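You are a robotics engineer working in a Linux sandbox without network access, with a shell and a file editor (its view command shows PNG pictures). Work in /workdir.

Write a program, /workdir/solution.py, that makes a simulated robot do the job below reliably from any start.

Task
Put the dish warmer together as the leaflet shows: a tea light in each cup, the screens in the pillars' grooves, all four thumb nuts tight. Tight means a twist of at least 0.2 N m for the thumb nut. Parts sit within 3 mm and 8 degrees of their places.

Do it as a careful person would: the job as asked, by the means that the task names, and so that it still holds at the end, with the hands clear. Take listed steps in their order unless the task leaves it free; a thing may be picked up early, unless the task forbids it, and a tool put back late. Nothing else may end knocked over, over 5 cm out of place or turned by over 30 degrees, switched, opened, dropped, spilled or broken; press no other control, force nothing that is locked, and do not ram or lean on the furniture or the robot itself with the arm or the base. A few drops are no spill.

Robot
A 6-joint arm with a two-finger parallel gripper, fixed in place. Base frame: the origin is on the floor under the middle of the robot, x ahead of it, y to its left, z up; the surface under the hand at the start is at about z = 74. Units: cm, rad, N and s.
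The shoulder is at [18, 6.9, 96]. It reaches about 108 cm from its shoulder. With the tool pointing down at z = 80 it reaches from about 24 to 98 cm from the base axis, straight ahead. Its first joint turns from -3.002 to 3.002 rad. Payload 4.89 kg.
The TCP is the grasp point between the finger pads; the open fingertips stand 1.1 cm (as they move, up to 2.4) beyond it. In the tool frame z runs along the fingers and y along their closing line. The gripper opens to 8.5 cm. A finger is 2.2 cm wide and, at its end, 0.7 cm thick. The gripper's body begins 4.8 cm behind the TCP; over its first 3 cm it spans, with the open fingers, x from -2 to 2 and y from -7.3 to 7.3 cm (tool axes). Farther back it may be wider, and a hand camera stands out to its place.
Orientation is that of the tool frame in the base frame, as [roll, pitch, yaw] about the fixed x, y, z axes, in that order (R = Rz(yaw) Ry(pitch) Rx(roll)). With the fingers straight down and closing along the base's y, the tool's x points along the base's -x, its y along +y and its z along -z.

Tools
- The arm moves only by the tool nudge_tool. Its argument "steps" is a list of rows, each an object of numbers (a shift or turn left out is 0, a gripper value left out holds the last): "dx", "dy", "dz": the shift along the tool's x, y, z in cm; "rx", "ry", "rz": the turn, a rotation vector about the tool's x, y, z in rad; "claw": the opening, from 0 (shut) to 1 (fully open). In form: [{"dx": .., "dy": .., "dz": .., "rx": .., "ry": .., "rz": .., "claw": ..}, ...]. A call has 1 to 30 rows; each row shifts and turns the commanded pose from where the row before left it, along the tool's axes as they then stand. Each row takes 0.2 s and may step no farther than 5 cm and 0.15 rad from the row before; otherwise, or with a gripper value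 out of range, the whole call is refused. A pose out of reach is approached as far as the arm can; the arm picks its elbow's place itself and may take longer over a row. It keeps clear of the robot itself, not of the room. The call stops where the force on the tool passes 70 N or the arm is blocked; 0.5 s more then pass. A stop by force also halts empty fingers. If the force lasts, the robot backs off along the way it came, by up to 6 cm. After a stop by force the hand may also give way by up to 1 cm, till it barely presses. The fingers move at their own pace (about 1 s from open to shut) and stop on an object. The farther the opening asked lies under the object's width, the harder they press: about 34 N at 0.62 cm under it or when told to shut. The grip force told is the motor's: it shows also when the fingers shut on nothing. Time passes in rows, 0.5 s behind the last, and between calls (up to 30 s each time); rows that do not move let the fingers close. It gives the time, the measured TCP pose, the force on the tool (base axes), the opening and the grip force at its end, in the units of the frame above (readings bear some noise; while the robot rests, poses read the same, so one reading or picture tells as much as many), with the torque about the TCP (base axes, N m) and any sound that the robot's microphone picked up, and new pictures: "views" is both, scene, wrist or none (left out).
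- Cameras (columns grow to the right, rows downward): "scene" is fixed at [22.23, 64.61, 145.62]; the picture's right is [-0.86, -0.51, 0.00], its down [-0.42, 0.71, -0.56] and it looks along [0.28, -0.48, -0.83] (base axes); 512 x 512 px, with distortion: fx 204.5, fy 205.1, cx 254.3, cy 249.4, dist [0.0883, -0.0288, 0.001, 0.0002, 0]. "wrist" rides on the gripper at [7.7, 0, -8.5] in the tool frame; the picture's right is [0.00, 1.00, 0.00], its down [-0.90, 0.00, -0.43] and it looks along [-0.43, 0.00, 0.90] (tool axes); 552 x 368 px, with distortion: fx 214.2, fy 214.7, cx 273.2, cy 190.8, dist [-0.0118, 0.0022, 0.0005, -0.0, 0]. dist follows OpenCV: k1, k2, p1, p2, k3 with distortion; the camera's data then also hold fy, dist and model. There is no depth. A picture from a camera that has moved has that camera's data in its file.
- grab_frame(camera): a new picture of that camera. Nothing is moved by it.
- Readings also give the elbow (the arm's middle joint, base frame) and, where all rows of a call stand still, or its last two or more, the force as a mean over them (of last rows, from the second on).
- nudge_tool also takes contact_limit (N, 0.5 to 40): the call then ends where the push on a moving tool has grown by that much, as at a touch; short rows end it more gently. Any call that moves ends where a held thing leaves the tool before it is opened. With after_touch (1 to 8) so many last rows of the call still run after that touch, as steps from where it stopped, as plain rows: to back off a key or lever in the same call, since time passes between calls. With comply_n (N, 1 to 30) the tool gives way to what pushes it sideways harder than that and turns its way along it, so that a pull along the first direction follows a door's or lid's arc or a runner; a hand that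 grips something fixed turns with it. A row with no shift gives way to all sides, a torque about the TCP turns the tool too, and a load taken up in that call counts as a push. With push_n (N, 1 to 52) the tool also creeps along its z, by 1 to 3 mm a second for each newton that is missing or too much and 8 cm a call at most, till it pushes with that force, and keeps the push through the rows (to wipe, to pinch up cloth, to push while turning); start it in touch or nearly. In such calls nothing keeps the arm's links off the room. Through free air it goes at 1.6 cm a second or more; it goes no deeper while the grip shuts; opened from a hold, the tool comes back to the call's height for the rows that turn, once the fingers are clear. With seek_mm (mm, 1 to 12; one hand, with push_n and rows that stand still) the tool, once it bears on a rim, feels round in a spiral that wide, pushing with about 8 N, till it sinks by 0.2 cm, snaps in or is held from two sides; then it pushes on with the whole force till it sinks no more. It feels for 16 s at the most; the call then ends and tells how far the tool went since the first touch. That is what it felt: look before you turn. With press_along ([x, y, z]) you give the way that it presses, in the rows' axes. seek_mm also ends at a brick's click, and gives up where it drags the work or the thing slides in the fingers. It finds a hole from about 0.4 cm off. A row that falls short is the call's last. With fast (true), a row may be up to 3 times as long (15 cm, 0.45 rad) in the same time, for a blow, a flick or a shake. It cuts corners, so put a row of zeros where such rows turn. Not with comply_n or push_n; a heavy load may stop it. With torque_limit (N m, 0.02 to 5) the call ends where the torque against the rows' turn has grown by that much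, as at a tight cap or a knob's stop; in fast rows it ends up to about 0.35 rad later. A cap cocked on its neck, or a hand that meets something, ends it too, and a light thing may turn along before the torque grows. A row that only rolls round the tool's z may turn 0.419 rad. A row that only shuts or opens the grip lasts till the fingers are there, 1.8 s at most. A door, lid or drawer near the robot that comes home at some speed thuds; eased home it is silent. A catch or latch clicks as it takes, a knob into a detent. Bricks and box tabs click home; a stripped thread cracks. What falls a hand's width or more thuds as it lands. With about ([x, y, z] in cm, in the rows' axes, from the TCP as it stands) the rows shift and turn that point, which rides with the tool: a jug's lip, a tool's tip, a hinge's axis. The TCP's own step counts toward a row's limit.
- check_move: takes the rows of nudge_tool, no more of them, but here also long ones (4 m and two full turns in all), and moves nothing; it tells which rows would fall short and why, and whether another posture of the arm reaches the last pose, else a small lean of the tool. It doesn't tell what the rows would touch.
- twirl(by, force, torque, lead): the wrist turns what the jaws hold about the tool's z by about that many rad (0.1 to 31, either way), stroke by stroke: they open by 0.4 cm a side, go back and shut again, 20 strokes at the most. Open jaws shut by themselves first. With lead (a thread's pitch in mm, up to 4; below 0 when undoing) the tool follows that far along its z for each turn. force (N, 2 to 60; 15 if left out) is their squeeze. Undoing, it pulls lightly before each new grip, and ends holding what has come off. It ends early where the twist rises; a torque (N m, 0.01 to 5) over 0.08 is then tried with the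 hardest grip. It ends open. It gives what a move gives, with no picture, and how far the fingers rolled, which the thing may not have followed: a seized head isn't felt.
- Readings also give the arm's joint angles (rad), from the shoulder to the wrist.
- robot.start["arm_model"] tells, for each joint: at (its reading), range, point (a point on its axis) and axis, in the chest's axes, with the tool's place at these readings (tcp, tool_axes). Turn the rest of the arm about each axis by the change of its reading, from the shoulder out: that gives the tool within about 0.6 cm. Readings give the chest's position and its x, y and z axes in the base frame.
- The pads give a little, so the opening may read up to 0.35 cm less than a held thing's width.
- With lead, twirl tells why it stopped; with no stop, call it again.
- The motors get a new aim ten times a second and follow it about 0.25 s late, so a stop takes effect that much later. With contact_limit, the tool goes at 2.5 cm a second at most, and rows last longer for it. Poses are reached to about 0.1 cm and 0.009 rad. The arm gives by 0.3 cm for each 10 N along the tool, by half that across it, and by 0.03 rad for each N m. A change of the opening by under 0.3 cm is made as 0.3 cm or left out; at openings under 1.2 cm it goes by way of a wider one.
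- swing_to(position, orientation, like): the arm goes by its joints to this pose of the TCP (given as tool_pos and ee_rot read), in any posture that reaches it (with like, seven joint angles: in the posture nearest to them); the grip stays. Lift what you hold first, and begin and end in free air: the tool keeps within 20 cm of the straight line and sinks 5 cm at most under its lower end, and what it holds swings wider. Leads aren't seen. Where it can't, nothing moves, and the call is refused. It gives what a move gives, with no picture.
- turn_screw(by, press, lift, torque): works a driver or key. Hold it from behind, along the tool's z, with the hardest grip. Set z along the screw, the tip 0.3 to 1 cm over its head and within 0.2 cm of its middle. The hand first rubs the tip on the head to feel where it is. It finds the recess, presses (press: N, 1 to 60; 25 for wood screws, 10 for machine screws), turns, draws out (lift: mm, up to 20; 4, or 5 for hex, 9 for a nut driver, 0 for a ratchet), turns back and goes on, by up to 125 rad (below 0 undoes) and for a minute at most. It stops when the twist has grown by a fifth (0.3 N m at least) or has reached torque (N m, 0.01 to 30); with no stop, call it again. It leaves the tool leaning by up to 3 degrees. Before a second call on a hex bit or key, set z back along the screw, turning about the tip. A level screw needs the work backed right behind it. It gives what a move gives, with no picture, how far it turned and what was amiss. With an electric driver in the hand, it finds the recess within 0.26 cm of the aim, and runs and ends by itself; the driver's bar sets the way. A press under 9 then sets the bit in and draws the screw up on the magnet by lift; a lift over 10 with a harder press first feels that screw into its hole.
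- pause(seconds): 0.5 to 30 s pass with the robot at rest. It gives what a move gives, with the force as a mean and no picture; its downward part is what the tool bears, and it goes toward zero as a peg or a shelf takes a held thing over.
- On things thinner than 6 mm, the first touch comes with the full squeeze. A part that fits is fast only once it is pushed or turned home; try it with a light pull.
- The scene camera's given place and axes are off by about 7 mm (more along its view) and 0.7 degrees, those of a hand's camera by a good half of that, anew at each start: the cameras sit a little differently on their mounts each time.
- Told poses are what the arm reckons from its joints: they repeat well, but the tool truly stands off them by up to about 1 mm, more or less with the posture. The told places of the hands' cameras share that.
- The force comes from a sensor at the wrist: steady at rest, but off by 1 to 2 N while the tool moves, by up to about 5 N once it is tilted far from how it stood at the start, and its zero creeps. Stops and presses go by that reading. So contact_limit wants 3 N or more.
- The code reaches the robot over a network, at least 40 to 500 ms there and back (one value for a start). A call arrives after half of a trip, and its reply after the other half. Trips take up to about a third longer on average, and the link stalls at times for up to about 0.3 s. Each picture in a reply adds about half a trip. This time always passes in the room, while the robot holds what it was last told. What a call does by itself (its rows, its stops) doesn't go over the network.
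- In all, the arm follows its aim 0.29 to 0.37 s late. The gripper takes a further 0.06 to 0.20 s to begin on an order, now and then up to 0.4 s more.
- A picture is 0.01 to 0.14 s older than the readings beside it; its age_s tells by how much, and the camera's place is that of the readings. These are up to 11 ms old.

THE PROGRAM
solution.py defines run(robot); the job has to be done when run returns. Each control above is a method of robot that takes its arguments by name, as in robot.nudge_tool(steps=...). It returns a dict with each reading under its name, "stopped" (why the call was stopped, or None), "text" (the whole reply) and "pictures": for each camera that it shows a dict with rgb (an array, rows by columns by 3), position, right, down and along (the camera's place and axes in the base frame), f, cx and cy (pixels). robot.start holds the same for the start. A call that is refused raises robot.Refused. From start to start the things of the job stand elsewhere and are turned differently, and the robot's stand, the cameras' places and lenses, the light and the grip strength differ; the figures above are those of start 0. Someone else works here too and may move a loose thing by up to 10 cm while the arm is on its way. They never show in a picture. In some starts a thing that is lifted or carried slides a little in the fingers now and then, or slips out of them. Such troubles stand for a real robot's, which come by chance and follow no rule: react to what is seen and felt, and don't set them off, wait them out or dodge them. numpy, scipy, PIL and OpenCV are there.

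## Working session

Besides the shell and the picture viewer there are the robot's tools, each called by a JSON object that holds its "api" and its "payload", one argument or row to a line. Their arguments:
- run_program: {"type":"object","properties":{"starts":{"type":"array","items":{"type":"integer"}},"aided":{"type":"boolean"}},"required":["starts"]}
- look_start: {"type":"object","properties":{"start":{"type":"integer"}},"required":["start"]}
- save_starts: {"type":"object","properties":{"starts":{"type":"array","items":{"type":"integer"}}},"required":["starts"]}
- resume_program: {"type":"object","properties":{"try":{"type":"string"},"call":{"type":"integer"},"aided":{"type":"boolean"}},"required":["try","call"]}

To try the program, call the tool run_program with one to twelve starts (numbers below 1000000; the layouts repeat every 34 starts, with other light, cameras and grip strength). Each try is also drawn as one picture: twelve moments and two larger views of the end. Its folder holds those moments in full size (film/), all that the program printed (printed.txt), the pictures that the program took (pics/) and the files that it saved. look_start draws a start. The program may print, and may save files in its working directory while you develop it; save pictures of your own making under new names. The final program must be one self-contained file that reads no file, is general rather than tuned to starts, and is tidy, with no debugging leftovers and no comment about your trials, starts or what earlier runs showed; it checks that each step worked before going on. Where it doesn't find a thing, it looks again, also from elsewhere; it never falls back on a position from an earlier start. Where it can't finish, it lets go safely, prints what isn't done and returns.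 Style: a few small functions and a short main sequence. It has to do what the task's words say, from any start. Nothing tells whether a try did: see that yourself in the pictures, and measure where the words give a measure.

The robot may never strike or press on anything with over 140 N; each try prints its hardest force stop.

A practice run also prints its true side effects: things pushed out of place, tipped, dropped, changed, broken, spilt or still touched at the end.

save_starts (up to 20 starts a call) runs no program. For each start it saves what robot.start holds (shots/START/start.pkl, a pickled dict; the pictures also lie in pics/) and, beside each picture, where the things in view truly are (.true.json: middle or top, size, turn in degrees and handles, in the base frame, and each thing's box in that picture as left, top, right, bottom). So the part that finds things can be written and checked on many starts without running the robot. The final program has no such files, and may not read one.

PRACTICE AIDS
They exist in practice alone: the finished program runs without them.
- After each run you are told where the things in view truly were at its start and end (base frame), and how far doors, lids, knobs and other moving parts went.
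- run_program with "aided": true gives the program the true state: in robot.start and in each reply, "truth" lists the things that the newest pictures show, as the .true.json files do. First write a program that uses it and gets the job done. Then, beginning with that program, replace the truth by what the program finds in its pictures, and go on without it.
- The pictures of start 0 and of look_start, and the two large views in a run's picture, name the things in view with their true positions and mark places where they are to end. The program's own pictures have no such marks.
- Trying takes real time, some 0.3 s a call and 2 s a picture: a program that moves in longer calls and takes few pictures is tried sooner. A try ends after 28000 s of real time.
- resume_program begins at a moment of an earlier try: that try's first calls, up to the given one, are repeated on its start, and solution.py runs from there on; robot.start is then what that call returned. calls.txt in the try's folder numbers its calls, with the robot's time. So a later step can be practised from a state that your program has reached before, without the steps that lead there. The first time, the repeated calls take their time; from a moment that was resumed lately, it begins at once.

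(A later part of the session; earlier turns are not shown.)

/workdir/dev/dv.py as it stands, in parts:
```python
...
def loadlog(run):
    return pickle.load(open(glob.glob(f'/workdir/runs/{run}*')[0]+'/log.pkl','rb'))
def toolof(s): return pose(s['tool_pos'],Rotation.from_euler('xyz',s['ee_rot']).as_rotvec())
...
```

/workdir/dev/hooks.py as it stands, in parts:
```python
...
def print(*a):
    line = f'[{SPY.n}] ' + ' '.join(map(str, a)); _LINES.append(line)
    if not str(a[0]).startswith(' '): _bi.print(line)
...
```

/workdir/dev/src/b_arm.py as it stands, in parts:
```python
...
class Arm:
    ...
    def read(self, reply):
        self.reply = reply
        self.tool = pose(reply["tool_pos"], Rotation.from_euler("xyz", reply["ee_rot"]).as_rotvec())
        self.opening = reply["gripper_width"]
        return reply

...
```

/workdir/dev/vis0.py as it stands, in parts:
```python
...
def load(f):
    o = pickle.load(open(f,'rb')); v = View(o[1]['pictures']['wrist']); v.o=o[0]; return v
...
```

{"api": "run_program", "payload": {
  "starts": [0,1,2,4,5,6,7,8],
  "aided": true
}}

```text
start 0: the program ran to its end; ended at 1190 s after 493 calls; force stops 0; side effects: none; picture: runs/021_start0/film.png
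truly, at the start (base frame, cm): warmer base middle [62.7, 16.0, 78.5], turned -92.0 degrees; candle cup middle [65.0, -24.1, 74.7], turned 19.0 degrees; tea light middle [42.8, 9.6, 74.9], turned -47.0 degrees; candle cup middle [37.7, -1.5, 74.7], turned -35.0 degrees; tea light middle [72.9, -7.0, 74.9], turned 76.0 degrees; candle cup middle [63.1, -8.7, 74.7], turned -75.0 degrees; tea light middle [74.7, 14.2, 74.9], turned -11.0 degrees; grooved pillar middle [75.4, 27.7, 77.1], turned -52.0 degrees; grooved pillar middle [44.2, -11.9, 77.1], turned -35.0 degrees; grooved pillar middle [46.8, -20.2, 77.1], turned -70.0 degrees; grooved pillar middle [54.1, -7.9, 77.1], turned 73.0 degrees; wind screen middle [64.0, 44.0, 76.9], turned 0.0 degrees; wind screen middle [64.0, 39.0, 76.9], turned 0.0 degrees; top grate middle [49.9, 60.4, 75.1], turned 9.0 degrees; thumb nut middle [48.8, 16.8, 74.7], turned 85.0 degrees; thumb nut middle [75.8, 3.6, 74.7], turned 165.0 degrees
truly, at the end (base frame, cm): warmer base middle [62.7, 16.0, 78.5], turned -92.0 degrees; candle cup middle [62.7, 16.0, 75.9], turned 107.0 degrees; tea light middle [62.5, 9.3, 76.6], turned -138.0 degrees; candle cup middle [63.0, 22.7, 75.9], turned 169.0 degrees; tea light middle [62.7, 16.0, 76.6], turned 103.0 degrees; candle cup middle [62.5, 9.2, 75.9], turned 177.0 degrees; tea light middle [63.1, 22.6, 76.6], turned 150.0 degrees; grooved pillar middle [67.8, 4.6, 78.3], turned 85.0 degrees; grooved pillar middle [57.7, 27.3, 78.3], turned -86.0 degrees; grooved pillar middle [68.7, 26.8, 78.3], turned -85.0 degrees; grooved pillar middle [56.8, 5.1, 78.3], turned 87.0 degrees; wind screen middle [68.4, 15.7, 77.5], turned 87.0 degrees; wind screen middle [57.3, 16.1, 77.5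], turned 87.0 degrees; top grate middle [49.9, 60.4, 75.1], turned 9.0 degrees; thumb nut middle [48.8, 16.8, 74.7], turned 85.0 degrees; thumb nut middle [75.8, 3.6, 74.7], turned 165.0 degrees
[145] Trouble: the fingers shut to 3.4 cm on the tea light.
[218] Trouble: the pillar sticks 2.2 cm over its seat.
[243] Trouble: the pillar sticks 2.3 cm over its seat.
[409] Trouble: the screen does not show in its place.
[437] Trouble: no screen was found.
[465] Trouble: no screen was found.
[493] Trouble: no screen was found.
[493] gave up no screen was found
cpu 139 seated 11

start 1: the program ran to its end; ended at 1103 s after 316 calls; force stops 0; side effects: none; picture: runs/021_start1/film.png
truly, at the start (base frame, cm): warmer base middle [65.2, -27.0, 78.5], turned -134.0 degrees; candle cup middle [48.1, -41.5, 74.7], turned 10.0 degrees; tea light middle [61.6, -48.0, 74.9], turned 3.0 degrees; candle cup middle [71.7, -41.9, 74.7], turned 23.0 degrees; tea light middle [42.4, -57.1, 74.9], turned 70.0 degrees; candle cup middle [27.9, -40.4, 74.7], turned 51.0 degrees; tea light middle [41.4, -45.3, 74.9], turned 127.0 degrees; grooved pillar middle [49.3, -12.8, 77.1], turned 128.0 degrees; grooved pillar middle [77.7, -36.8, 77.1], turned 108.0 degrees; grooved pillar middle [60.9, -56.6, 77.1], turned -58.0 degrees; grooved pillar middle [22.6, -30.2, 77.1], turned 145.0 degrees; wind screen middle [83.4, -14.1, 76.9], turned -45.0 degrees; wind screen middle [79.9, -17.6, 76.9], turned -45.0 degrees; top grate middle [99.3, -11.5, 75.1], turned 139.0 degrees; thumb nut middle [56.2, -44.6, 74.7], turned 167.0 degrees; thumb nut middle [51.5, -58.8, 74.7], turned -103.0 degrees
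truly, at the end (base frame, cm): warmer base middle [65.2, -27.0, 78.5], turned -134.0 degrees; candle cup middle [60.5, -31.9, 75.9], turned -55.0 degrees; grooved pillar middle [69.1, -15.3, 78.3], turned -135.0 degrees; grooved pillar middle [53.5, -31.1, 78.3], turned 45.0 degrees; grooved pillar middle [76.9, -22.9, 78.3], turned -134.0 degrees; grooved pillar middle [61.4, -38.8, 78.3], turned 43.0 degrees; wind screen middle [69.2, -30.9, 77.5], turned 46.0 degrees; wind screen middle [61.3, -23.2, 77.5], turned 46.0 degrees; top grate middle [65.2, -27.0, 82.5], turned 45.0 degrees; thumb nut middle [77.2, -22.7, 82.6], turned 126.0 degrees; thumb nut middle [51.5, -58.8, 74.7], turned -103.0 degrees; thumb nut middle [69.3, -15.0, 82.6], turned -58.0 degrees; leaflet middle [85.3, -57.2, 87.3], turned -135.0 degrees
[308] Trouble: the thumb nut does not screw down tight.
[312] Trouble: the thumb nut does not show in the fingers.
[314] Trouble: the thumb nut does not show in the fingers.
[316] Trouble: the thumb nut does not show in the fingers.
[316] gave up the thumb nut does not show in the fingers
cpu 42 seated 14

start 2: the program ran to its end; ended at 1225 s after 295 calls; force stops 0; side effects: none; picture: runs/021_start2/film.png
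truly, at the start (base frame, cm): warmer base middle [75.7, -26.2, 78.5], turned -135.0 degrees; candle cup middle [77.1, -5.6, 74.7], turned -156.0 degrees; tea light middle [73.1, -73.6, 74.9], turned -158.0 degrees; candle cup middle [40.3, -31.7, 74.7], turned -130.0 degrees; tea light middle [74.0, -44.3, 74.9], turned 95.0 degrees; candle cup middle [69.7, -59.2, 74.7], turned -116.0 degrees; tea light middle [55.1, -34.4, 74.9], turned 23.0 degrees; grooved pillar middle [49.0, -62.8, 77.1], turned -22.0 degrees; grooved pillar middle [62.9, -45.5, 77.1], turned -25.0 degrees; grooved pillar middle [34.9, -38.3, 77.1], turned -36.0 degrees; grooved pillar middle [62.2, -57.9, 77.1], turned -48.0 degrees; wind screen middle [94.0, -10.6, 76.9], turned -45.0 degrees; wind screen middle [90.5, -14.1, 76.9], turned -45.0 degrees; top grate middle [105.5, 2.5, 75.1], turned 153.0 degrees; thumb nut middle [56.8, -52.7, 74.7], turned -34.0 degrees; thumb nut middle [47.1, -50.5, 74.7], turned 18.0 degrees
truly, at the end (base frame, cm): warmer base middle [75.7, -26.2, 78.5], turned -135.0 degrees; candle cup middle [75.6, -26.2, 75.9], turned -126.0 degrees; candle cup middle [70.9, -31.0, 75.9], turned 96.0 degrees; tea light middle [75.6, -26.2, 76.6], turned 123.0 degrees; tea light middle [70.9, -30.9, 76.6], turned -67.0 degrees; grooved pillar middle [63.9, -30.1, 78.3], turned 45.0 degrees; grooved pillar middle [87.4, -22.2, 78.3], turned -136.0 degrees; grooved pillar middle [79.7, -14.5, 78.3], turned -135.0 degrees; wind screen middle [79.5, -30.0, 77.5], turned 45.0 degrees; wind screen middle [71.8, -22.3, 77.5], turned 45.0 degrees; top grate middle [75.7, -26.2, 82.5], turned 45.0 degrees; leaflet middle [98.7, -44.4, 87.3], turned -138.0 degrees
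[287] Trouble: the thumb nut does not screw down tight.
[291] Trouble: the thumb nut does not show in the fingers.
[293] Trouble: the thumb nut does not show in the fingers.
[295] Trouble: the thumb nut does not show in the fingers.
[295] gave up the thumb nut does not show in the fingers
cpu 27 seated 14

start 4: the program ran to its end; ended at 1555 s after 430 calls; force stops 0; side effects: none; picture: runs/021_start4/film.png
truly, at the start (base frame, cm): warmer base middle [78.9, -34.9, 78.5], turned 48.0 degrees; candle cup middle [67.1, -53.3, 74.7], turned 18.0 degrees; tea light middle [85.7, -47.7, 74.9], turned -139.0 degrees; candle cup middle [47.2, -29.0, 74.7], turned -20.0 degrees; tea light middle [57.1, -67.0, 74.9], turned -157.0 degrees; candle cup middle [72.3, -65.4, 74.7], turned -77.0 degrees; tea light middle [55.2, -49.3, 74.9], turned -120.0 degrees; grooved pillar middle [53.9, -39.9, 77.1], turned -170.0 degrees; grooved pillar middle [63.1, -23.6, 77.1], turned -146.0 degrees; grooved pillar middle [61.3, -58.9, 77.1], turned -125.0 degrees; grooved pillar middle [50.9, -53.1, 77.1], turned 9.0 degrees; wind screen middle [94.0, -17.7, 76.9], turned -45.0 degrees; wind screen middle [90.5, -21.2, 76.9], turned -45.0 degrees; top grate middle [111.6, -6.3, 75.1], turned -160.0 degrees; thumb nut middle [61.1, -30.2, 74.7], turned -149.0 degrees; thumb nut middle [52.7, -63.2, 74.7], turned -155.0 degrees
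truly, at the end (base frame, cm): warmer base middle [78.2, -34.5, 78.5], turned 48.0 degrees; candle cup middle [78.2, -34.5, 75.9], turned 110.0 degrees; candle cup middle [73.8, -39.6, 75.9], turned -136.0 degrees; tea light middle [78.1, -34.4, 76.6], turned -124.0 degrees; tea light middle [73.8, -39.7, 76.6], turned -160.0 degrees; grooved pillar middle [89.8, -29.8, 78.3], turned -131.0 degrees; grooved pillar middle [81.5, -22.5, 78.3], turned -133.0 degrees; grooved pillar middle [75.0, -46.4, 78.3], turned 48.0 degrees; grooved pillar middle [66.7, -39.2, 78.3], turned 48.0 degrees; wind screen middle [82.4, -38.1, 77.5], turned 49.0 degrees; wind screen middle [74.1, -30.8, 77.5], turned 49.0 degrees; top grate middle [78.2, -34.6, 82.5], turned -132.0 degrees; thumb nut middle [66.5, -39.5, 82.6], turned 50.0 degrees; thumb nut middle [74.7, -46.8, 82.6], turned -166.0 degrees; thumb nut middle [90.0, -29.6, 82.6], turned -104.0 degrees; thumb nut middle [81.7, -22.3, 82.6], turned -105.0 degrees
[269] Trouble: stopped in row 10: the held thing left the tool; the commanded pose is now the measured one.
[273] DROP top grate ['persist', 'install', 'drag'] tool [89.2 -4.4 77. ] from [111.6  -6.3] on base [29.8 11.9  3. ] [([103.4, -3.8, 75.1], 0)]
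[302] Trouble: the grate cannot be gripped.
[316] Trouble: the fingers shut to 0.0 cm on the grate.
cpu 64 seated 17

start 5: the program ran to its end; ended at 498 s after 229 calls; force stops 0; side effects: dw screen1 is still touched; picture: runs/021_start5/film.png
truly, at the start (base frame, cm): warmer base middle [69.7, -38.4, 78.5], turned -138.0 degrees; candle cup middle [39.1, -45.8, 74.7], turned -16.0 degrees; tea light middle [51.3, -31.2, 74.9], turned 116.0 degrees; candle cup middle [39.1, -57.7, 74.7], turned 10.0 degrees; tea light middle [58.4, -66.1, 74.9], turned 22.0 degrees; candle cup middle [53.4, -78.5, 74.7], turned -31.0 degrees; tea light middle [36.8, -72.6, 74.9], turned -172.0 degrees; grooved pillar middle [47.0, -50.6, 77.1], turned -85.0 degrees; grooved pillar middle [65.6, -64.2, 77.1], turned 103.0 degrees; grooved pillar middle [82.0, -48.8, 77.1], turned 47.0 degrees; grooved pillar middle [32.4, -48.9, 77.1], turned -141.0 degrees; wind screen middle [87.0, -24.7, 76.9], turned -45.0 degrees; wind screen middle [83.4, -28.3, 76.9], turned -45.0 degrees; top grate middle [102.8, -12.1, 75.1], turned 61.0 degrees; thumb nut middle [44.6, -71.6, 74.7], turned 167.0 degrees; thumb nut middle [62.5, -57.2, 74.7], turned 111.0 degrees
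truly, at the end (base frame, cm): warmer base middle [69.7, -38.4, 78.5], turned -138.0 degrees; candle cup middle [64.7, -43.0, 75.9], turned -138.0 degrees; tea light middle [64.7, -43.1, 76.6], turned 22.0 degrees; candle cup middle [69.6, -38.4, 75.9], turned 97.0 degrees; tea light middle [74.7, -33.9, 76.6], turned 80.0 degrees; candle cup middle [74.7, -33.8, 75.9], turned 86.0 degrees; tea light middle [69.6, -38.3, 76.6], turned -129.0 degrees; grooved pillar middle [81.7, -35.0, 78.3], turned -138.0 degrees; grooved pillar middle [57.7, -41.8, 78.3], turned 42.0 degrees; grooved pillar middle [65.2, -49.9, 78.3], turned 43.0 degrees; grooved pillar middle [74.2, -26.8, 78.3], turned -140.0 degrees; wind screen middle [87.0, -24.7, 76.9], turned -45.0 degrees; wind screen middle [65.8, -35.3, 82.8], turned -137.0 degrees; top grate middle [102.8, -12.1, 75.1], turned 61.0 degrees; thumb nut middle [44.6, -71.6, 74.7], turned 167.0 degrees; thumb nut middle [62.5, -57.2, 74.7], turned 111.0 degrees
[206] Trouble: the screen sticks 3.3 cm over its seat.
[209] Trouble: the screen does not show in the fingers.
[211] Trouble: the screen does not show in the fingers.
[229] Trouble: the screen does not meet the pillars.
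[229] gave up the screen does not meet the pillars
cpu 25 seated 10

start 6: the program ran to its end; ended at 1467 s after 393 calls; force stops 0; side effects: none; picture: runs/021_start6/film.png
truly, at the start (base frame, cm): warmer base middle [70.6, -30.3, 78.5], turned -134.0 degrees; candle cup middle [60.2, -19.4, 74.7], turned -129.0 degrees; tea light middle [88.3, -30.9, 74.9], turned -30.0 degrees; candle cup middle [48.1, -51.4, 74.7], turned -146.0 degrees; tea light middle [31.3, -35.7, 74.9], turned 65.0 degrees; candle cup middle [44.2, -39.4, 74.7], turned -47.0 degrees; tea light middle [56.7, -46.6, 74.9], turned -173.0 degrees; grooved pillar middle [62.2, -57.2, 77.1], turned 94.0 degrees; grooved pillar middle [75.0, -46.3, 77.1], turned 105.0 degrees; grooved pillar middle [53.8, -22.9, 77.1], turned 76.0 degrees; grooved pillar middle [39.8, -52.8, 77.1], turned -126.0 degrees; wind screen middle [90.5, -14.1, 76.9], turned -45.0 degrees; wind screen middle [87.0, -17.6, 76.9], turned -45.0 degrees; top grate middle [107.7, -6.7, 75.1], turned 43.0 degrees; thumb nut middle [68.3, -14.5, 74.7], turned -32.0 degrees; thumb nut middle [57.7, -70.5, 74.7], turned -38.0 degrees
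truly, at the end (base frame, cm): warmer base middle [70.6, -30.3, 78.5], turned -134.0 degrees; candle cup middle [70.5, -30.3, 75.9], turned -113.0 degrees; tea light middle [65.9, -35.2, 76.6], turned 4.0 degrees; candle cup middle [65.9, -35.3, 75.9], turned -166.0 degrees; tea light middle [70.5, -30.4, 76.6], turned -128.0 degrees; grooved pillar middle [59.0, -34.5, 78.3], turned 46.0 degrees; grooved pillar middle [66.8, -42.1, 78.3], turned 46.0 degrees; grooved pillar middle [74.4, -18.5, 78.3], turned -134.0 degrees; wind screen middle [74.6, -34.1, 77.5], turned 46.0 degrees; wind screen middle [66.8, -26.5, 77.5], turned 46.0 degrees; top grate middle [70.6, -30.3, 82.5], turned 46.0 degrees; thumb nut middle [82.5, -25.9, 82.6], turned -17.0 degrees; thumb nut middle [66.5, -42.4, 82.6], turned -54.0 degrees; thumb nut middle [58.6, -34.7, 82.6], turned -54.0 degrees; thumb nut middle [74.6, -18.2, 82.6], turned 56.0 degrees; leaflet middle [92.5, -49.7, 87.3], turned -132.0 degrees
cpu 32 seated 17

start 7: the program ran to its end; ended at 533 s after 260 calls; force stops 0; side effects: dw screen1 is still touched; picture: runs/021_start7/film.png
truly, at the start (base frame, cm): warmer base middle [73.6, -34.8, 78.5], turned -136.0 degrees; candle cup middle [55.8, -76.8, 74.7], turned -111.0 degrees; tea light middle [66.3, -58.5, 74.9], turned 133.0 degrees; candle cup middle [52.4, -33.7, 74.7], turned -79.0 degrees; tea light middle [55.3, -46.5, 74.9], turned 0.0 degrees; candle cup middle [37.4, -40.0, 74.7], turned -114.0 degrees; tea light middle [45.6, -59.1, 74.9], turned -135.0 degrees; grooved pillar middle [93.0, -37.7, 77.1], turned -139.0 degrees; grooved pillar middle [62.7, -50.5, 77.1], turned -25.0 degrees; grooved pillar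 middle [53.1, -55.8, 77.1], turned -152.0 degrees; grooved pillar middle [80.1, -52.3, 77.1], turned -31.0 degrees; wind screen middle [90.5, -21.2, 76.9], turned -45.0 degrees; wind screen middle [87.0, -24.7, 76.9], turned -45.0 degrees; top grate middle [106.1, -9.8, 75.1], turned 157.0 degrees; thumb nut middle [76.3, -57.1, 74.7], turned -179.0 degrees; thumb nut middle [66.7, -67.2, 74.7], turned 75.0 degrees
truly, at the end (base frame, cm): warmer base middle [75.8, -35.1, 78.5], turned -137.0 degrees; candle cup middle [80.8, -30.5, 75.9], turned 22.0 degrees; tea light middle [80.8, -30.5, 76.6], turned -86.0 degrees; candle cup middle [75.8, -35.1, 75.9], turned -21.0 degrees; tea light middle [70.9, -39.9, 76.6], turned -75.0 degrees; candle cup middle [70.9, -39.8, 75.9], turned 139.0 degrees; tea light middle [75.8, -35.1, 76.6], turned -60.0 degrees; grooved pillar middle [71.3, -46.7, 78.3], turned 40.0 degrees; grooved pillar middle [87.7, -31.6, 78.3], turned -139.0 degrees; grooved pillar middle [80.9, -23.3, 78.3], turned 8.0 degrees; grooved pillar middle [63.8, -39.2, 78.3], turned -62.0 degrees; wind screen middle [90.5, -21.2, 76.9], turned -45.0 degrees; wind screen middle [72.6, -31.4, 83.2], turned 43.0 degrees; top grate middle [106.1, -9.8, 75.1], turned 157.0 degrees; thumb nut middle [76.3, -57.1, 74.7], turned -179.0 degrees; thumb nut middle [66.7, -67.2, 74.7], turned 75.0 degrees
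[209] Trouble: the screen does not show in its place.
[222] Trouble: the screen does not meet the pillars.
[241] Trouble: the screen does not meet the pillars.
[260] Trouble: the screen does not meet the pillars.
[260] gave up the screen does not meet the pillars
cpu 27 seated 10

start 8: the program ran to its end; ended at 962 s after 320 calls; force stops 0; side effects: none; picture: runs/021_start8/film.png
truly, at the start (base frame, cm): warmer base middle [59.4, -19.5, 78.5], turned 158.0 degrees; candle cup middle [52.6, -47.4, 74.7], turned -132.0 degrees; tea light middle [75.0, -32.1, 74.9], turned -161.0 degrees; candle cup middle [37.8, -62.0, 74.7], turned 139.0 degrees; tea light middle [27.4, -36.5, 74.9], turned 174.0 degrees; candle cup middle [64.4, -54.9, 74.7], turned -176.0 degrees; tea light middle [31.6, -55.0, 74.9], turned 169.0 degrees; grooved pillar middle [67.2, -68.2, 77.1], turned -63.0 degrees; grooved pillar middle [75.9, -42.9, 77.1], turned 69.0 degrees; grooved pillar middle [41.1, -37.8, 77.1], turned -29.0 degrees; grooved pillar middle [47.1, -62.7, 77.1], turned 43.0 degrees; wind screen middle [83.4, -14.1, 76.9], turned -45.0 degrees; wind screen middle [79.9, -17.6, 76.9], turned -45.0 degrees; top grate middle [98.2, -2.6, 75.1], turned -52.0 degrees; thumb nut middle [60.8, -47.1, 74.7], turned 158.0 degrees; thumb nut middle [47.5, -51.9, 74.7], turned -92.0 degrees
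truly, at the end (base frame, cm): warmer base middle [59.4, -19.5, 78.5], turned 158.0 degrees; grooved pillar middle [71.7, -18.6, 78.3], turned 159.0 degrees; grooved pillar middle [51.0, -10.3, 78.3], turned -22.0 degrees; wind screen middle [61.4, -14.5, 77.5], turned -22.0 degrees; top grate middle [59.4, -19.6, 82.5], turned 158.0 degrees; thumb nut middle [60.8, -47.1, 74.7], turned 158.0 degrees; thumb nut middle [47.5, -51.9, 74.7], turned -92.0 degrees; thumb nut middle [40.1, -54.0, 74.7], turned -36.0 degrees
[212] Trouble: the screen sticks 3.3 cm over its seat.
[313] Trouble: the thumb nut does not screw down tight.
[316] Trouble: the thumb nut does not show in the fingers.
[318] Trouble: the thumb nut does not show in the fingers.
[320] Trouble: the thumb nut does not show in the fingers.
[320] gave up the thumb nut does not show in the fingers
cpu 43 seated 13
```

```bash
cd /workdir; L(){ awk -F'[][]' -v a=$2 -v b=$3 '$2>=a && $2<=b' runs/$1/lines.txt | grep -v ' base \[' | cut -c1-130; echo; }; L 021_start5 190 209; L 021_start8 195 213;  L 021_start7 190 209; L 021_start0 205 219; L 021_start0 395 409
```

```text
[193]     held [ 0.   -0.01  0.  ] [ 0. -0. -0.] [0.45 0.37] at [-1.21 -0.02  5.68]
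[194]     held [ 0.06 -0.01 -0.  ] [ 0.     0.    -0.001] [0.72 0.39] at [-1.15 -0.03  5.68]
[199]     lower screen 5.2 -> 6.18 True [0.2, -0.3, 1.0] [0.03, 0.04, 0.03]
[200]     held [-0.03 -0.01  0.  ] [ 0.  0. -0.] [0.75 0.38] at [-1.19 -0.05  5.66]
[203]     lower screen 5.4 -> 5.5 False [0.9, 0.0, 2.7] [-0.03, 0.19, 0.03]
[204]     lower screen -0.5 -> 3.28 True [1.1, -0.1, 1.6] [-0.12, 0.22, 0.04]
[205]     lower screen -0.5 -> 3.28 True [0.6, 0.1, 0.9] [0.0, 0.05, 0.03]
[206]     lower screen -0.5 -> 3.28 True [0.4, 0.3, 1.1] [-0.02, 0.09, 0.01]
[206] Trouble: the screen sticks 3.3 cm over its seat.
[209]     held [-4.64  0.02  0.01] [0. 0. 0.] [0.19 0.22] at [-5.82 -0.02  5.67]
[209] Trouble: the screen does not show in the fingers.

[201]     held [-0.07  0.    0.  ] [-0.    -0.     0.002] [0.53 0.44] at [-1.33  0.    5.66]
[202]     held [-0.02 -0.02  0.  ] [ 0.    -0.    -0.002] [0.66 0.45] at [-1.35 -0.02  5.66]
[205]     lower screen 5.2 -> 6.11 True [-0.1, -0.6, 0.4] [0.07, -0.07, -0.01]
[206]     held [ 0.03 -0.01 -0.  ] [ 0.  0. -0.] [0.57 0.45] at [-1.32 -0.03  5.57]
[209]     lower screen 5.4 -> 5.46 False [0.7, -0.6, 2.6] [0.08, 0.14, -0.03]
[210]     lower screen -0.5 -> 3.26 True [0.1, -0.2, 1.0] [-0.04, -0.14, -0.02]
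[211]     lower screen -0.5 -> 3.27 True [-0.3, -0.4, 0.9] [-0.03, -0.21, -0.03]
[212]     lower screen -0.5 -> 3.26 True [-0.4, -0.5, 0.5] [0.01, -0.18, -0.03]
[212] Trouble: the screen sticks 3.3 cm over its seat.

[193]     held [ 0.1   0.02 -0.  ] [0.    0.    0.001] [0.72 0.49] at [-1.09 -0.04  5.59]
[194]     held [-0.02 -0.03 -0.  ] [0.    0.    0.001] [0.76 0.54] at [-1.11 -0.08  5.59]
[201]     lower screen 5.2 -> 6.18 True [0.0, 0.4, 1.8] [-0.07, 0.04, -0.01]
[202]     held [ 0.01 -0.01  0.  ] [-0.     0.     0.002] [0.74 0.54] at [-1.11 -0.08  5.57]
[205]     lower screen 5.4 -> 5.42 False [0.7, -0.2, -0.5] [0.0, 0.11, -0.05]
[206]     lower screen -0.5 -> -0.01 True [1.0, -0.6, 1.5] [0.03, 0.18, 0.0]
[209]   seat screen [ 0.   -0.12 -0.36] [ 0.    -0.01   0.003] 0.9
[209] Trouble: the screen does not show in its place.

[211]     held [-0.01  0.03 -0.01] [-0.     0.002  0.001] [0.83 0.75] at [-0.07  0.02  5.65]
[212]     held [0.04 0.   0.  ] [-0.     0.001  0.001] [0.9  0.75] at [-0.03  0.03  5.65]
[215]     lower pillar 7.1 -> 7.12 False [-1.8, 0.5, -0.8] [0.03, 0.04, 0.03]
[216]     lower pillar -0.5 -> 2.42 True [-0.6, 0.1, -1.5] [0.08, -0.02, 0.01]
[217]     lower pillar -0.5 -> 2.28 True [-0.7, -0.2, -1.4] [0.08, -0.03, 0.01]
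[218]     lower pillar -0.5 -> 2.17 True [-2.5, -0.1, -2.3] [0.03, 0.0, 0.01]
[218] Trouble: the pillar sticks 2.2 cm over its seat.

[395]     held [ 0.03  0.03 -0.  ] [ 0. -0.  0.] [0.9  0.44] at [-1.21  0.12  5.79]
[398]     lower screen 5.4 -> 6.12 True [-0.2, -0.3, -1.5] [0.03, -0.02, 0.01]
[401]     lower screen 5.2 -> 6.17 True [-0.3, -0.3, 0.4] [-0.02, -0.04, 0.03]
[402]     held [ 0.04 -0.03 -0.  ] [ 0.  0. -0.] [0.79 0.46] at [-1.17  0.09  5.76]
[405]     lower screen 5.4 -> 5.39 False [-0.3, -0.2, -0.8] [0.02, -0.05, -0.01]
[406]     lower screen -0.5 -> -0.02 True [-0.2, -0.2, -0.1] [0.03, -0.05, 0.03]
[409]   seat screen [ 0.   -0.11 -0.54] [-0.    -0.049  0.001] 0.92
[409] Trouble: the screen does not show in its place.
```

```bash
cd /workdir; grep -h -E "twirl|lower thumb|seat thumb" runs/021_start{1,2,8,4,6}/lines.txt | cut -c1-110; python - <<'E'
import pickle
for r,n in ((1,308),(2,287),(8,313)):
    L=pickle.load(open(f'runs/021_start{r}/log.pkl','rb'))
    for e in L[n-1:n+1]: print(r,e['n'],e['call'],e['text'][:420].replace('\n',' | '))
E
```

```text
[286]     lower thumb nut 0.4 -> 0.76 True [-0.1, 0.1, 0.8] [-0.04, -0.05, -0.02]
[287]    twirl None 0.36 [-0.5, 0.2, 0.7]
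[288]    twirl None 0.14 [-0.3, 0.3, 0.6]
[289]    twirl the twist at the wrist rose to the torque asked for 0.14 [-0.4, -0.1, 0.2]
[292]   seat thumb nut [0.01 0.04 0.07] [-0.002  0.006  0.   ] 0.94
[304]     lower thumb nut 0.4 -> 0.74 True [-0.1, -0.3, 0.7] [0.06, -0.14, 0.0]
[305]    twirl None 0.52 [-0.8, 0.2, 0.6]
[306]    twirl None 0.35 [0.3, 0.1, 0.7]
[307]    twirl None 0.21 [-0.2, -0.4, 0.6]
[308]    twirl None 0.06 [-0.7, -0.1, 0.5]
[264]     lower thumb nut 0.4 -> 0.77 True [0.8, 0.1, 2.1] [0.02, 0.16, 0.02]
[265]    twirl None 0.32 [0.7, 0.2, 1.1]
[266]    twirl None 0.01 [0.6, -0.2, 1.5]
[267]    twirl None -0.12 [1.2, 0.4, 1.2]
[268]    twirl the twist at the wrist rose to the torque asked for -0.17 [1.0, 0.0, 1.0]
[271]   seat thumb nut [0.01 0.01 0.09] [ 0.003 -0.002  0.   ] 0.93
[283]     lower thumb nut 0.4 -> 0.74 True [0.7, 1.0, 1.7] [-0.16, 0.0, 0.02]
[284]    twirl None 0.43 [-0.1, 0.0, 0.8]
[285]    twirl None 0.21 [0.6, -0.4, 1.1]
[286]    twirl None 0.2 [0.2, -0.3, 1.8]
[287]    twirl None 0.16 [0.4, 0.6, 1.2]
[306]     lower thumb nut 0.4 -> 1.06 True [0.1, 0.2, 0.5] [-0.01, 0.02, -0.02]
[309]     lower thumb nut 0.4 -> 0.69 True [-0.2, -0.1, 1.1] [0.0, -0.05, -0.02]
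[310]    twirl None 0.51 [-0.3, -0.2, 0.4]
[311]    twirl None 0.25 [-0.1, 0.1, 0.3]
[312]    twirl None 0.16 [-0.5, -0.1, 0.5]
[313]    twirl None 0.16 [-0.1, 0.5, 0.0]
[369]     lower thumb nut 0.4 -> 0.73 True [0.6, 0.0, 0.5] [0.1, 0.03, 0.02]
[370]    twirl None 0.41 [0.1, 0.2, 0.0]
[371]    twirl None 0.02 [0.1, 0.2, -0.2]
[372]    twirl the twist at the wrist rose to the torque asked for -0.01 [0.2, -0.2, -0.3]
[375]   seat thumb nut [ 0.01 -0.01  0.06] [-0.011  0.002  0.   ] 0.86
[387]     lower thumb nut 0.4 -> 0.78 True [0.6, 0.0, 0.1] [-0.01, 0.05, 0.0]
[388]    twirl None 0.33 [0.5, 0.1, -0.3]
[389]    twirl None 0.08 [-0.1, 0.1, -0.9]
[390]    twirl the twist at the wrist rose to the torque asked for 0.03 [-0.1, -0.5, -0.1]
[394]   seat thumb nut [0.01 0.02 0.05] [ 0.004 -0.004  0.   ] 0.84
[406]     lower thumb nut 0.4 -> 0.74 True [0.6, -0.4, 1.2] [0.05, 0.06, 0.02]
[407]    twirl None 0.53 [0.6, -0.1, -0.8]
[408]    twirl None 0.31 [0.8, -0.3, -0.9]
[409]    twirl the twist at the wrist rose to the torque asked for 0.18 [0.4, 0.1, -0.6]
[412]   seat thumb nut [ 0.03 -0.02  0.04] [-0.005 -0.007  0.   ] 0.75
[424]     lower thumb nut 0.4 -> 0.75 True [0.3, -0.6, -0.1] [0.06, 0.07, 0.02]
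[425]    twirl None 0.46 [0.2, 0.2, -1.1]
[426]    twirl None 0.14 [0.2, -0.4, -0.5]
[427]    twirl the twist at the wrist rose to the torque asked for 0.09 [0.4, -0.4, -0.6]
[430]   seat thumb nut [-0.01 -0.03  0.02] [-0.008  0.001  0.   ] 0.91
[330]     lower thumb nut 0.4 -> 1.16 True [0.5, 0.0, 0.7] [0.02, 0.07, 0.01]
[333]     lower thumb nut 0.4 -> 0.93 True [-0.6, 0.0, -1.1] [0.09, 0.05, -0.01]
[334]    twirl None 0.95 [0.6, -0.6, 0.3]
[335]    twirl None 0.68 [0.6, 0.1, 0.1]
[336]    twirl the twist at the wrist rose to the torque asked for 0.6 [0.4, -0.3, 0.5]
[339]   seat thumb nut [ 0.01 -0.04  0.1 ] [-0.016  0.004 -0.   ] 0.91
[351]     lower thumb nut 0.4 -> 0.75 True [1.6, 0.1, 1.4] [0.06, 0.16, 0.0]
[352]    twirl None 0.39 [0.5, -0.4, 0.5]
[353]    twirl None 0.15 [0.7, 0.2, -0.2]
[354]    twirl the twist at the wrist rose to the torque asked for 0.13 [0.4, -0.2, 0.4]
[357]   seat thumb nut [0.06 0.   0.09] [-0.005 -0.03  -0.   ] 0.92
[369]     lower thumb nut 0.4 -> 0.77 True [0.6, 0.6, 1.4] [-0.04, 0.08, 0.01]
[370]    twirl None 0.52 [0.3, 0.7, -0.4]
[371]    twirl None 0.18 [0.2, 0.7, 0.5]
[372]    twirl the twist at the wrist rose to the torque asked for 0.1 [-0.3, 0.3, -0.4]
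[375]   seat thumb nut [ 0.02 -0.02  0.02] [ 0.002  0.008 -0.   ] 0.91
[387]     lower thumb nut 0.4 -> 0.74 True [0.0, 0.4, 0.5] [-0.08, -0.01, 0.0]
[388]    twirl None 0.41 [-0.2, -0.4, 0.5]
[389]    twirl None 0.09 [0.2, 0.4, 0.1]
[390]    twirl the twist at the wrist rose to the torque asked for 0.09 [0.4, 0.3, -0.2]
[393]   seat thumb nut [-0.01  0.    0.13] [-0.002  0.003 -0.   ] 0.95
1 307 twirl clock: 1015.8 | tool_pos: [77.19, -22.66, 84.97] | ee_rot: [-3.136, 0.004, 0.876] | contact_force: [-0.2, -0.4, 0.6] | mean force: [-0.35, -0.45, 0.38] | ft_torque: [0.05, -0.03, -0.01] | gripper_width: 4.06 | grasp_force: 0.1 | joint angles: [-0.487, 0.745, 0.0, 1.302, 2.042, 1.574, 1.777] | elbow: [31.78, -12.89, 127.19] | chest position: [0.02, 0.0, 96.01] | chest axes: [[1.0, 0.0, 0.0], [0.0, 1.0, 0.0], [0.0, 0.0, 1.0]] | fingers rolled
1 308 twirl clock: 1086.9 | tool_pos: [77.13, -22.69, 84.82] | ee_rot: [-3.135, -0.005, 0.016] | contact_force: [-0.7, -0.1, 0.5] | mean force: [-0.25, 0.06, 0.6] | ft_torque: [0.01, -0.09, 0.0] | gripper_width: 4.02 | grasp_force: 0.1 | joint angles: [-0.492, 0.742, 0.0, 1.314, 2.058, 1.564, 2.634] | elbow: [31.71, -12.89, 127.29] | chest position: [0.02, 0.0, 96.01] | chest axes: [[1.0, 0.0, 0.0], [0.0, 1.0, 0.0], [0.0, 0.0, 1.0]] | fingers rolled: 1
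2 286 twirl clock: 1131.2 | tool_pos: [87.72, -21.84, 84.9] | ee_rot: [3.138, 0.019, 2.979] | contact_force: [0.2, -0.3, 1.8] | mean force: [0.05, -0.56, 1.67] | ft_torque: [0.04, 0.05, 0.01] | gripper_width: 4.05 | grasp_force: 0.0 | joint angles: [-0.422, 0.983, 0.0, 0.862, 1.862, 1.562, -0.26] | elbow: [38.5, -13.9, 119.59] | chest position: [-0.0, 0.02, 96.0] | chest axes: [[1.0, 0.0, 0.0], [0.0, 1.0, 0.0], [0.0, 0.0, 1.0]] | fingers rolled: 8.587 | 
2 287 twirl clock: 1210.0 | tool_pos: [87.7, -21.83, 84.86] | ee_rot: [-3.14, 0.009, 2.905] | contact_force: [0.4, 0.6, 1.2] | mean force: [0.23, 0.48, 1.09] | ft_torque: [-0.07, 0.07, 0.02] | gripper_width: 3.94 | grasp_force: 0.1 | joint angles: [-0.421, 0.988, 0.0, 0.85, 1.848, 1.571, -0.183] | elbow: [38.7, -13.78, 119.39] | chest position: [-0.0, 0.02, 96.0] | chest axes: [[1.0, 0.0, 0.0], [0.0, 1.0, 0.0], [0.0, 0.0, 1.0]] | fingers rolled: 9.425 | 
8 312 twirl clock: 879.9 | tool_pos: [46.66, -20.37, 84.84] | ee_rot: [-3.129, 0.012, 1.775] | contact_force: [-0.5, -0.1, 0.5] | mean force: [-0.46, 0.24, 0.34] | ft_torque: [0.01, -0.08, -0.04] | gripper_width: 3.96 | grasp_force: 0.0 | joint angles: [-0.754, 0.166, 0.0, 2.234, 2.403, 1.588, 0.614] | elbow: [11.58, -4.29, 137.9] | chest position: [0.0, -0.01, 96.0] | chest axes: [[1.0, 0.0, 0.0], [0.0, 1.0, 0.0], [0.0, 0.0, 1.0]] | fingers rolled: 11
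8 313 twirl clock: 950.4 | tool_pos: [46.66, -20.36, 84.84] | ee_rot: [-3.129, 0.014, 1.728] | contact_force: [-0.1, 0.5, 0.0] | mean force: [-0.35, 0.4, -0.09] | ft_torque: [-0.07, -0.01, -0.04] | gripper_width: 3.96 | grasp_force: 0.0 | joint angles: [-0.752, 0.166, 0.0, 2.234, 2.403, 1.59, 0.661] | elbow: [11.58, -4.29, 137.9] | chest position: [0.0, -0.01, 96.0] | chest axes: [[1.0, 0.0, 0.0], [0.0, 1.0, 0.0], [0.0, 0.0, 1.0]] | fingers rolled: 10.
```

```bash
cd /workdir; cat > dev/k7.py <<'E'
exec(open('/workdir/dev/dv.py').read())
for run in sys.argv[1:]:
    L=loadlog(run)
    for i,e in enumerate(L[:-1]):
        if e.get('stack',[''])[-2:]==['put_screen','lower'] and e['kw'].get('contact_limit'):
            T=toolof(e); a=L[i-1]; nxt=L[i+1]['stack']
            print(run,e['n'],'stop' if e['stopped'] else '    ','grip',e['grasp_force'],'dF',round(e['contact_force'][2]-a['contact_force'][2],1),'dT',round((np.array(e['ft_torque'])-a['ft_torque'])@T[:3,1],2),'home' if 'press_home' in nxt else '', 'stuck' if 'press_home' in L[i+2]['stack'] else '')
E
python dev/k7.py 019_start3 020_start3 021_start{0,1,2,4,5,6,7,8}; python - <<'E'
import pickle
L=pickle.load(open(f'/workdir/runs/021_start2/log.pkl','rb'))
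for n in (265,286): print(L[n]['text'][400:])
L=pickle.load(open(f'/workdir/runs/021_start0/log.pkl','rb'))
print(L[216]['text'], L[216]['kw'])
E
python dev/lv.py 021_start0 4 1.6 170,80,390,330 205-252
```

```text
rolled: 19.722
strokes: 7
ngers rolled: 8.587
strokes: 8
clock: 489.5
tool_pos: [68.7, 27.36, 83.27]
ee_rot: [3.14, 0.001, -1.609]
contact_force: [-0.6, 0.1, -1.5]
ft_torque: [0.08, -0.02, 0.01]
gripper_width: 1.99
grasp_force: 33.4
joint angles: [0.213, 0.634, 0.0, 1.555, 2.189, 1.569, -1.318]
elbow: [30.52, 6.0, 130.21]
joints allow a turn about the tool's z of: [4.363, -1.745]
chest position: [-0.01, -0.0, 96.01]
chest axes: [[1.0, 0.0, 0.0], [0.0, 1.0, 0.0], [0.0, 0.0, 1.0]]
stopped in row 6: the force on the tool changed by as much as was asked; the commanded pose now lies on the row's line, as far along as the tool got {'steps': [{'dx': 0.002850061619707134, 'dy': -0.002984953856795869, 'dz': 0.9500190278097165, 'rx': -1.3552466519738489e-20, 'ry': -9.701812850597458e-25, 'rz': -1.5985919582027209e-18}, {'dx': 0.0028500616197106865, 'dy': -0.0029849538568242906, 'dz': 0.9500190278097165, 'rx': -1.3552466519738489e-20, 'ry': -9.701812850597458e-25, 'rz': -1.5985919582027209e-18}, {'dx': 0.002850061619703581, 'dy': -0.0029849538568100797, 'dz': 0.9500190278097449, 'rx': -1.3552466519738489e-20, 'ry': -9.701812850597458e-25, 'rz': -1.5985919582027209e-18}, {'dx': 0.002850061619707134, 'dy': -0.002984953856795869, 'dz': 0.9500190278097307, 'rx': -1.35510112478109e-20, 'ry': -9.701812850597458e-25, 'rz': 2.2038340400175433e-16}, {'dx': 0.0028500616197106865, 'dy': -0.0029849538568100797, 'dz': 0.9500190278097449, 'rx': 0.0, 'ry': -9.701812850597458e-25, 'rz': -1.5986324350997636e-18}, {'dx': 0.002850061619703581, 'dy': -0.0029849538568100797, 'dz': 0.9500190278097307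, 'rx': 0.0, 'ry': -9.701812850597458e-25, 'rz': -1.5986324350997636e-18}, {'dx': 0.002850061619707134, 'dy': -0.002984953856795869, 'dz': 0.9500190278097307, 'rx': 0.0, 'ry': -9.701812850597458e-25, 'rz': -1.5986324350997636e-18}, {'dx': 0.002850061619703581, 'dy': -0.002984953856795869, 'dz': 0.9500190278097307, 'rx': 0.0, 'ry': -9.701812850597458e-25, 'rz': -1.5986324350997636e-18}], 'contact_limit': 5}
```

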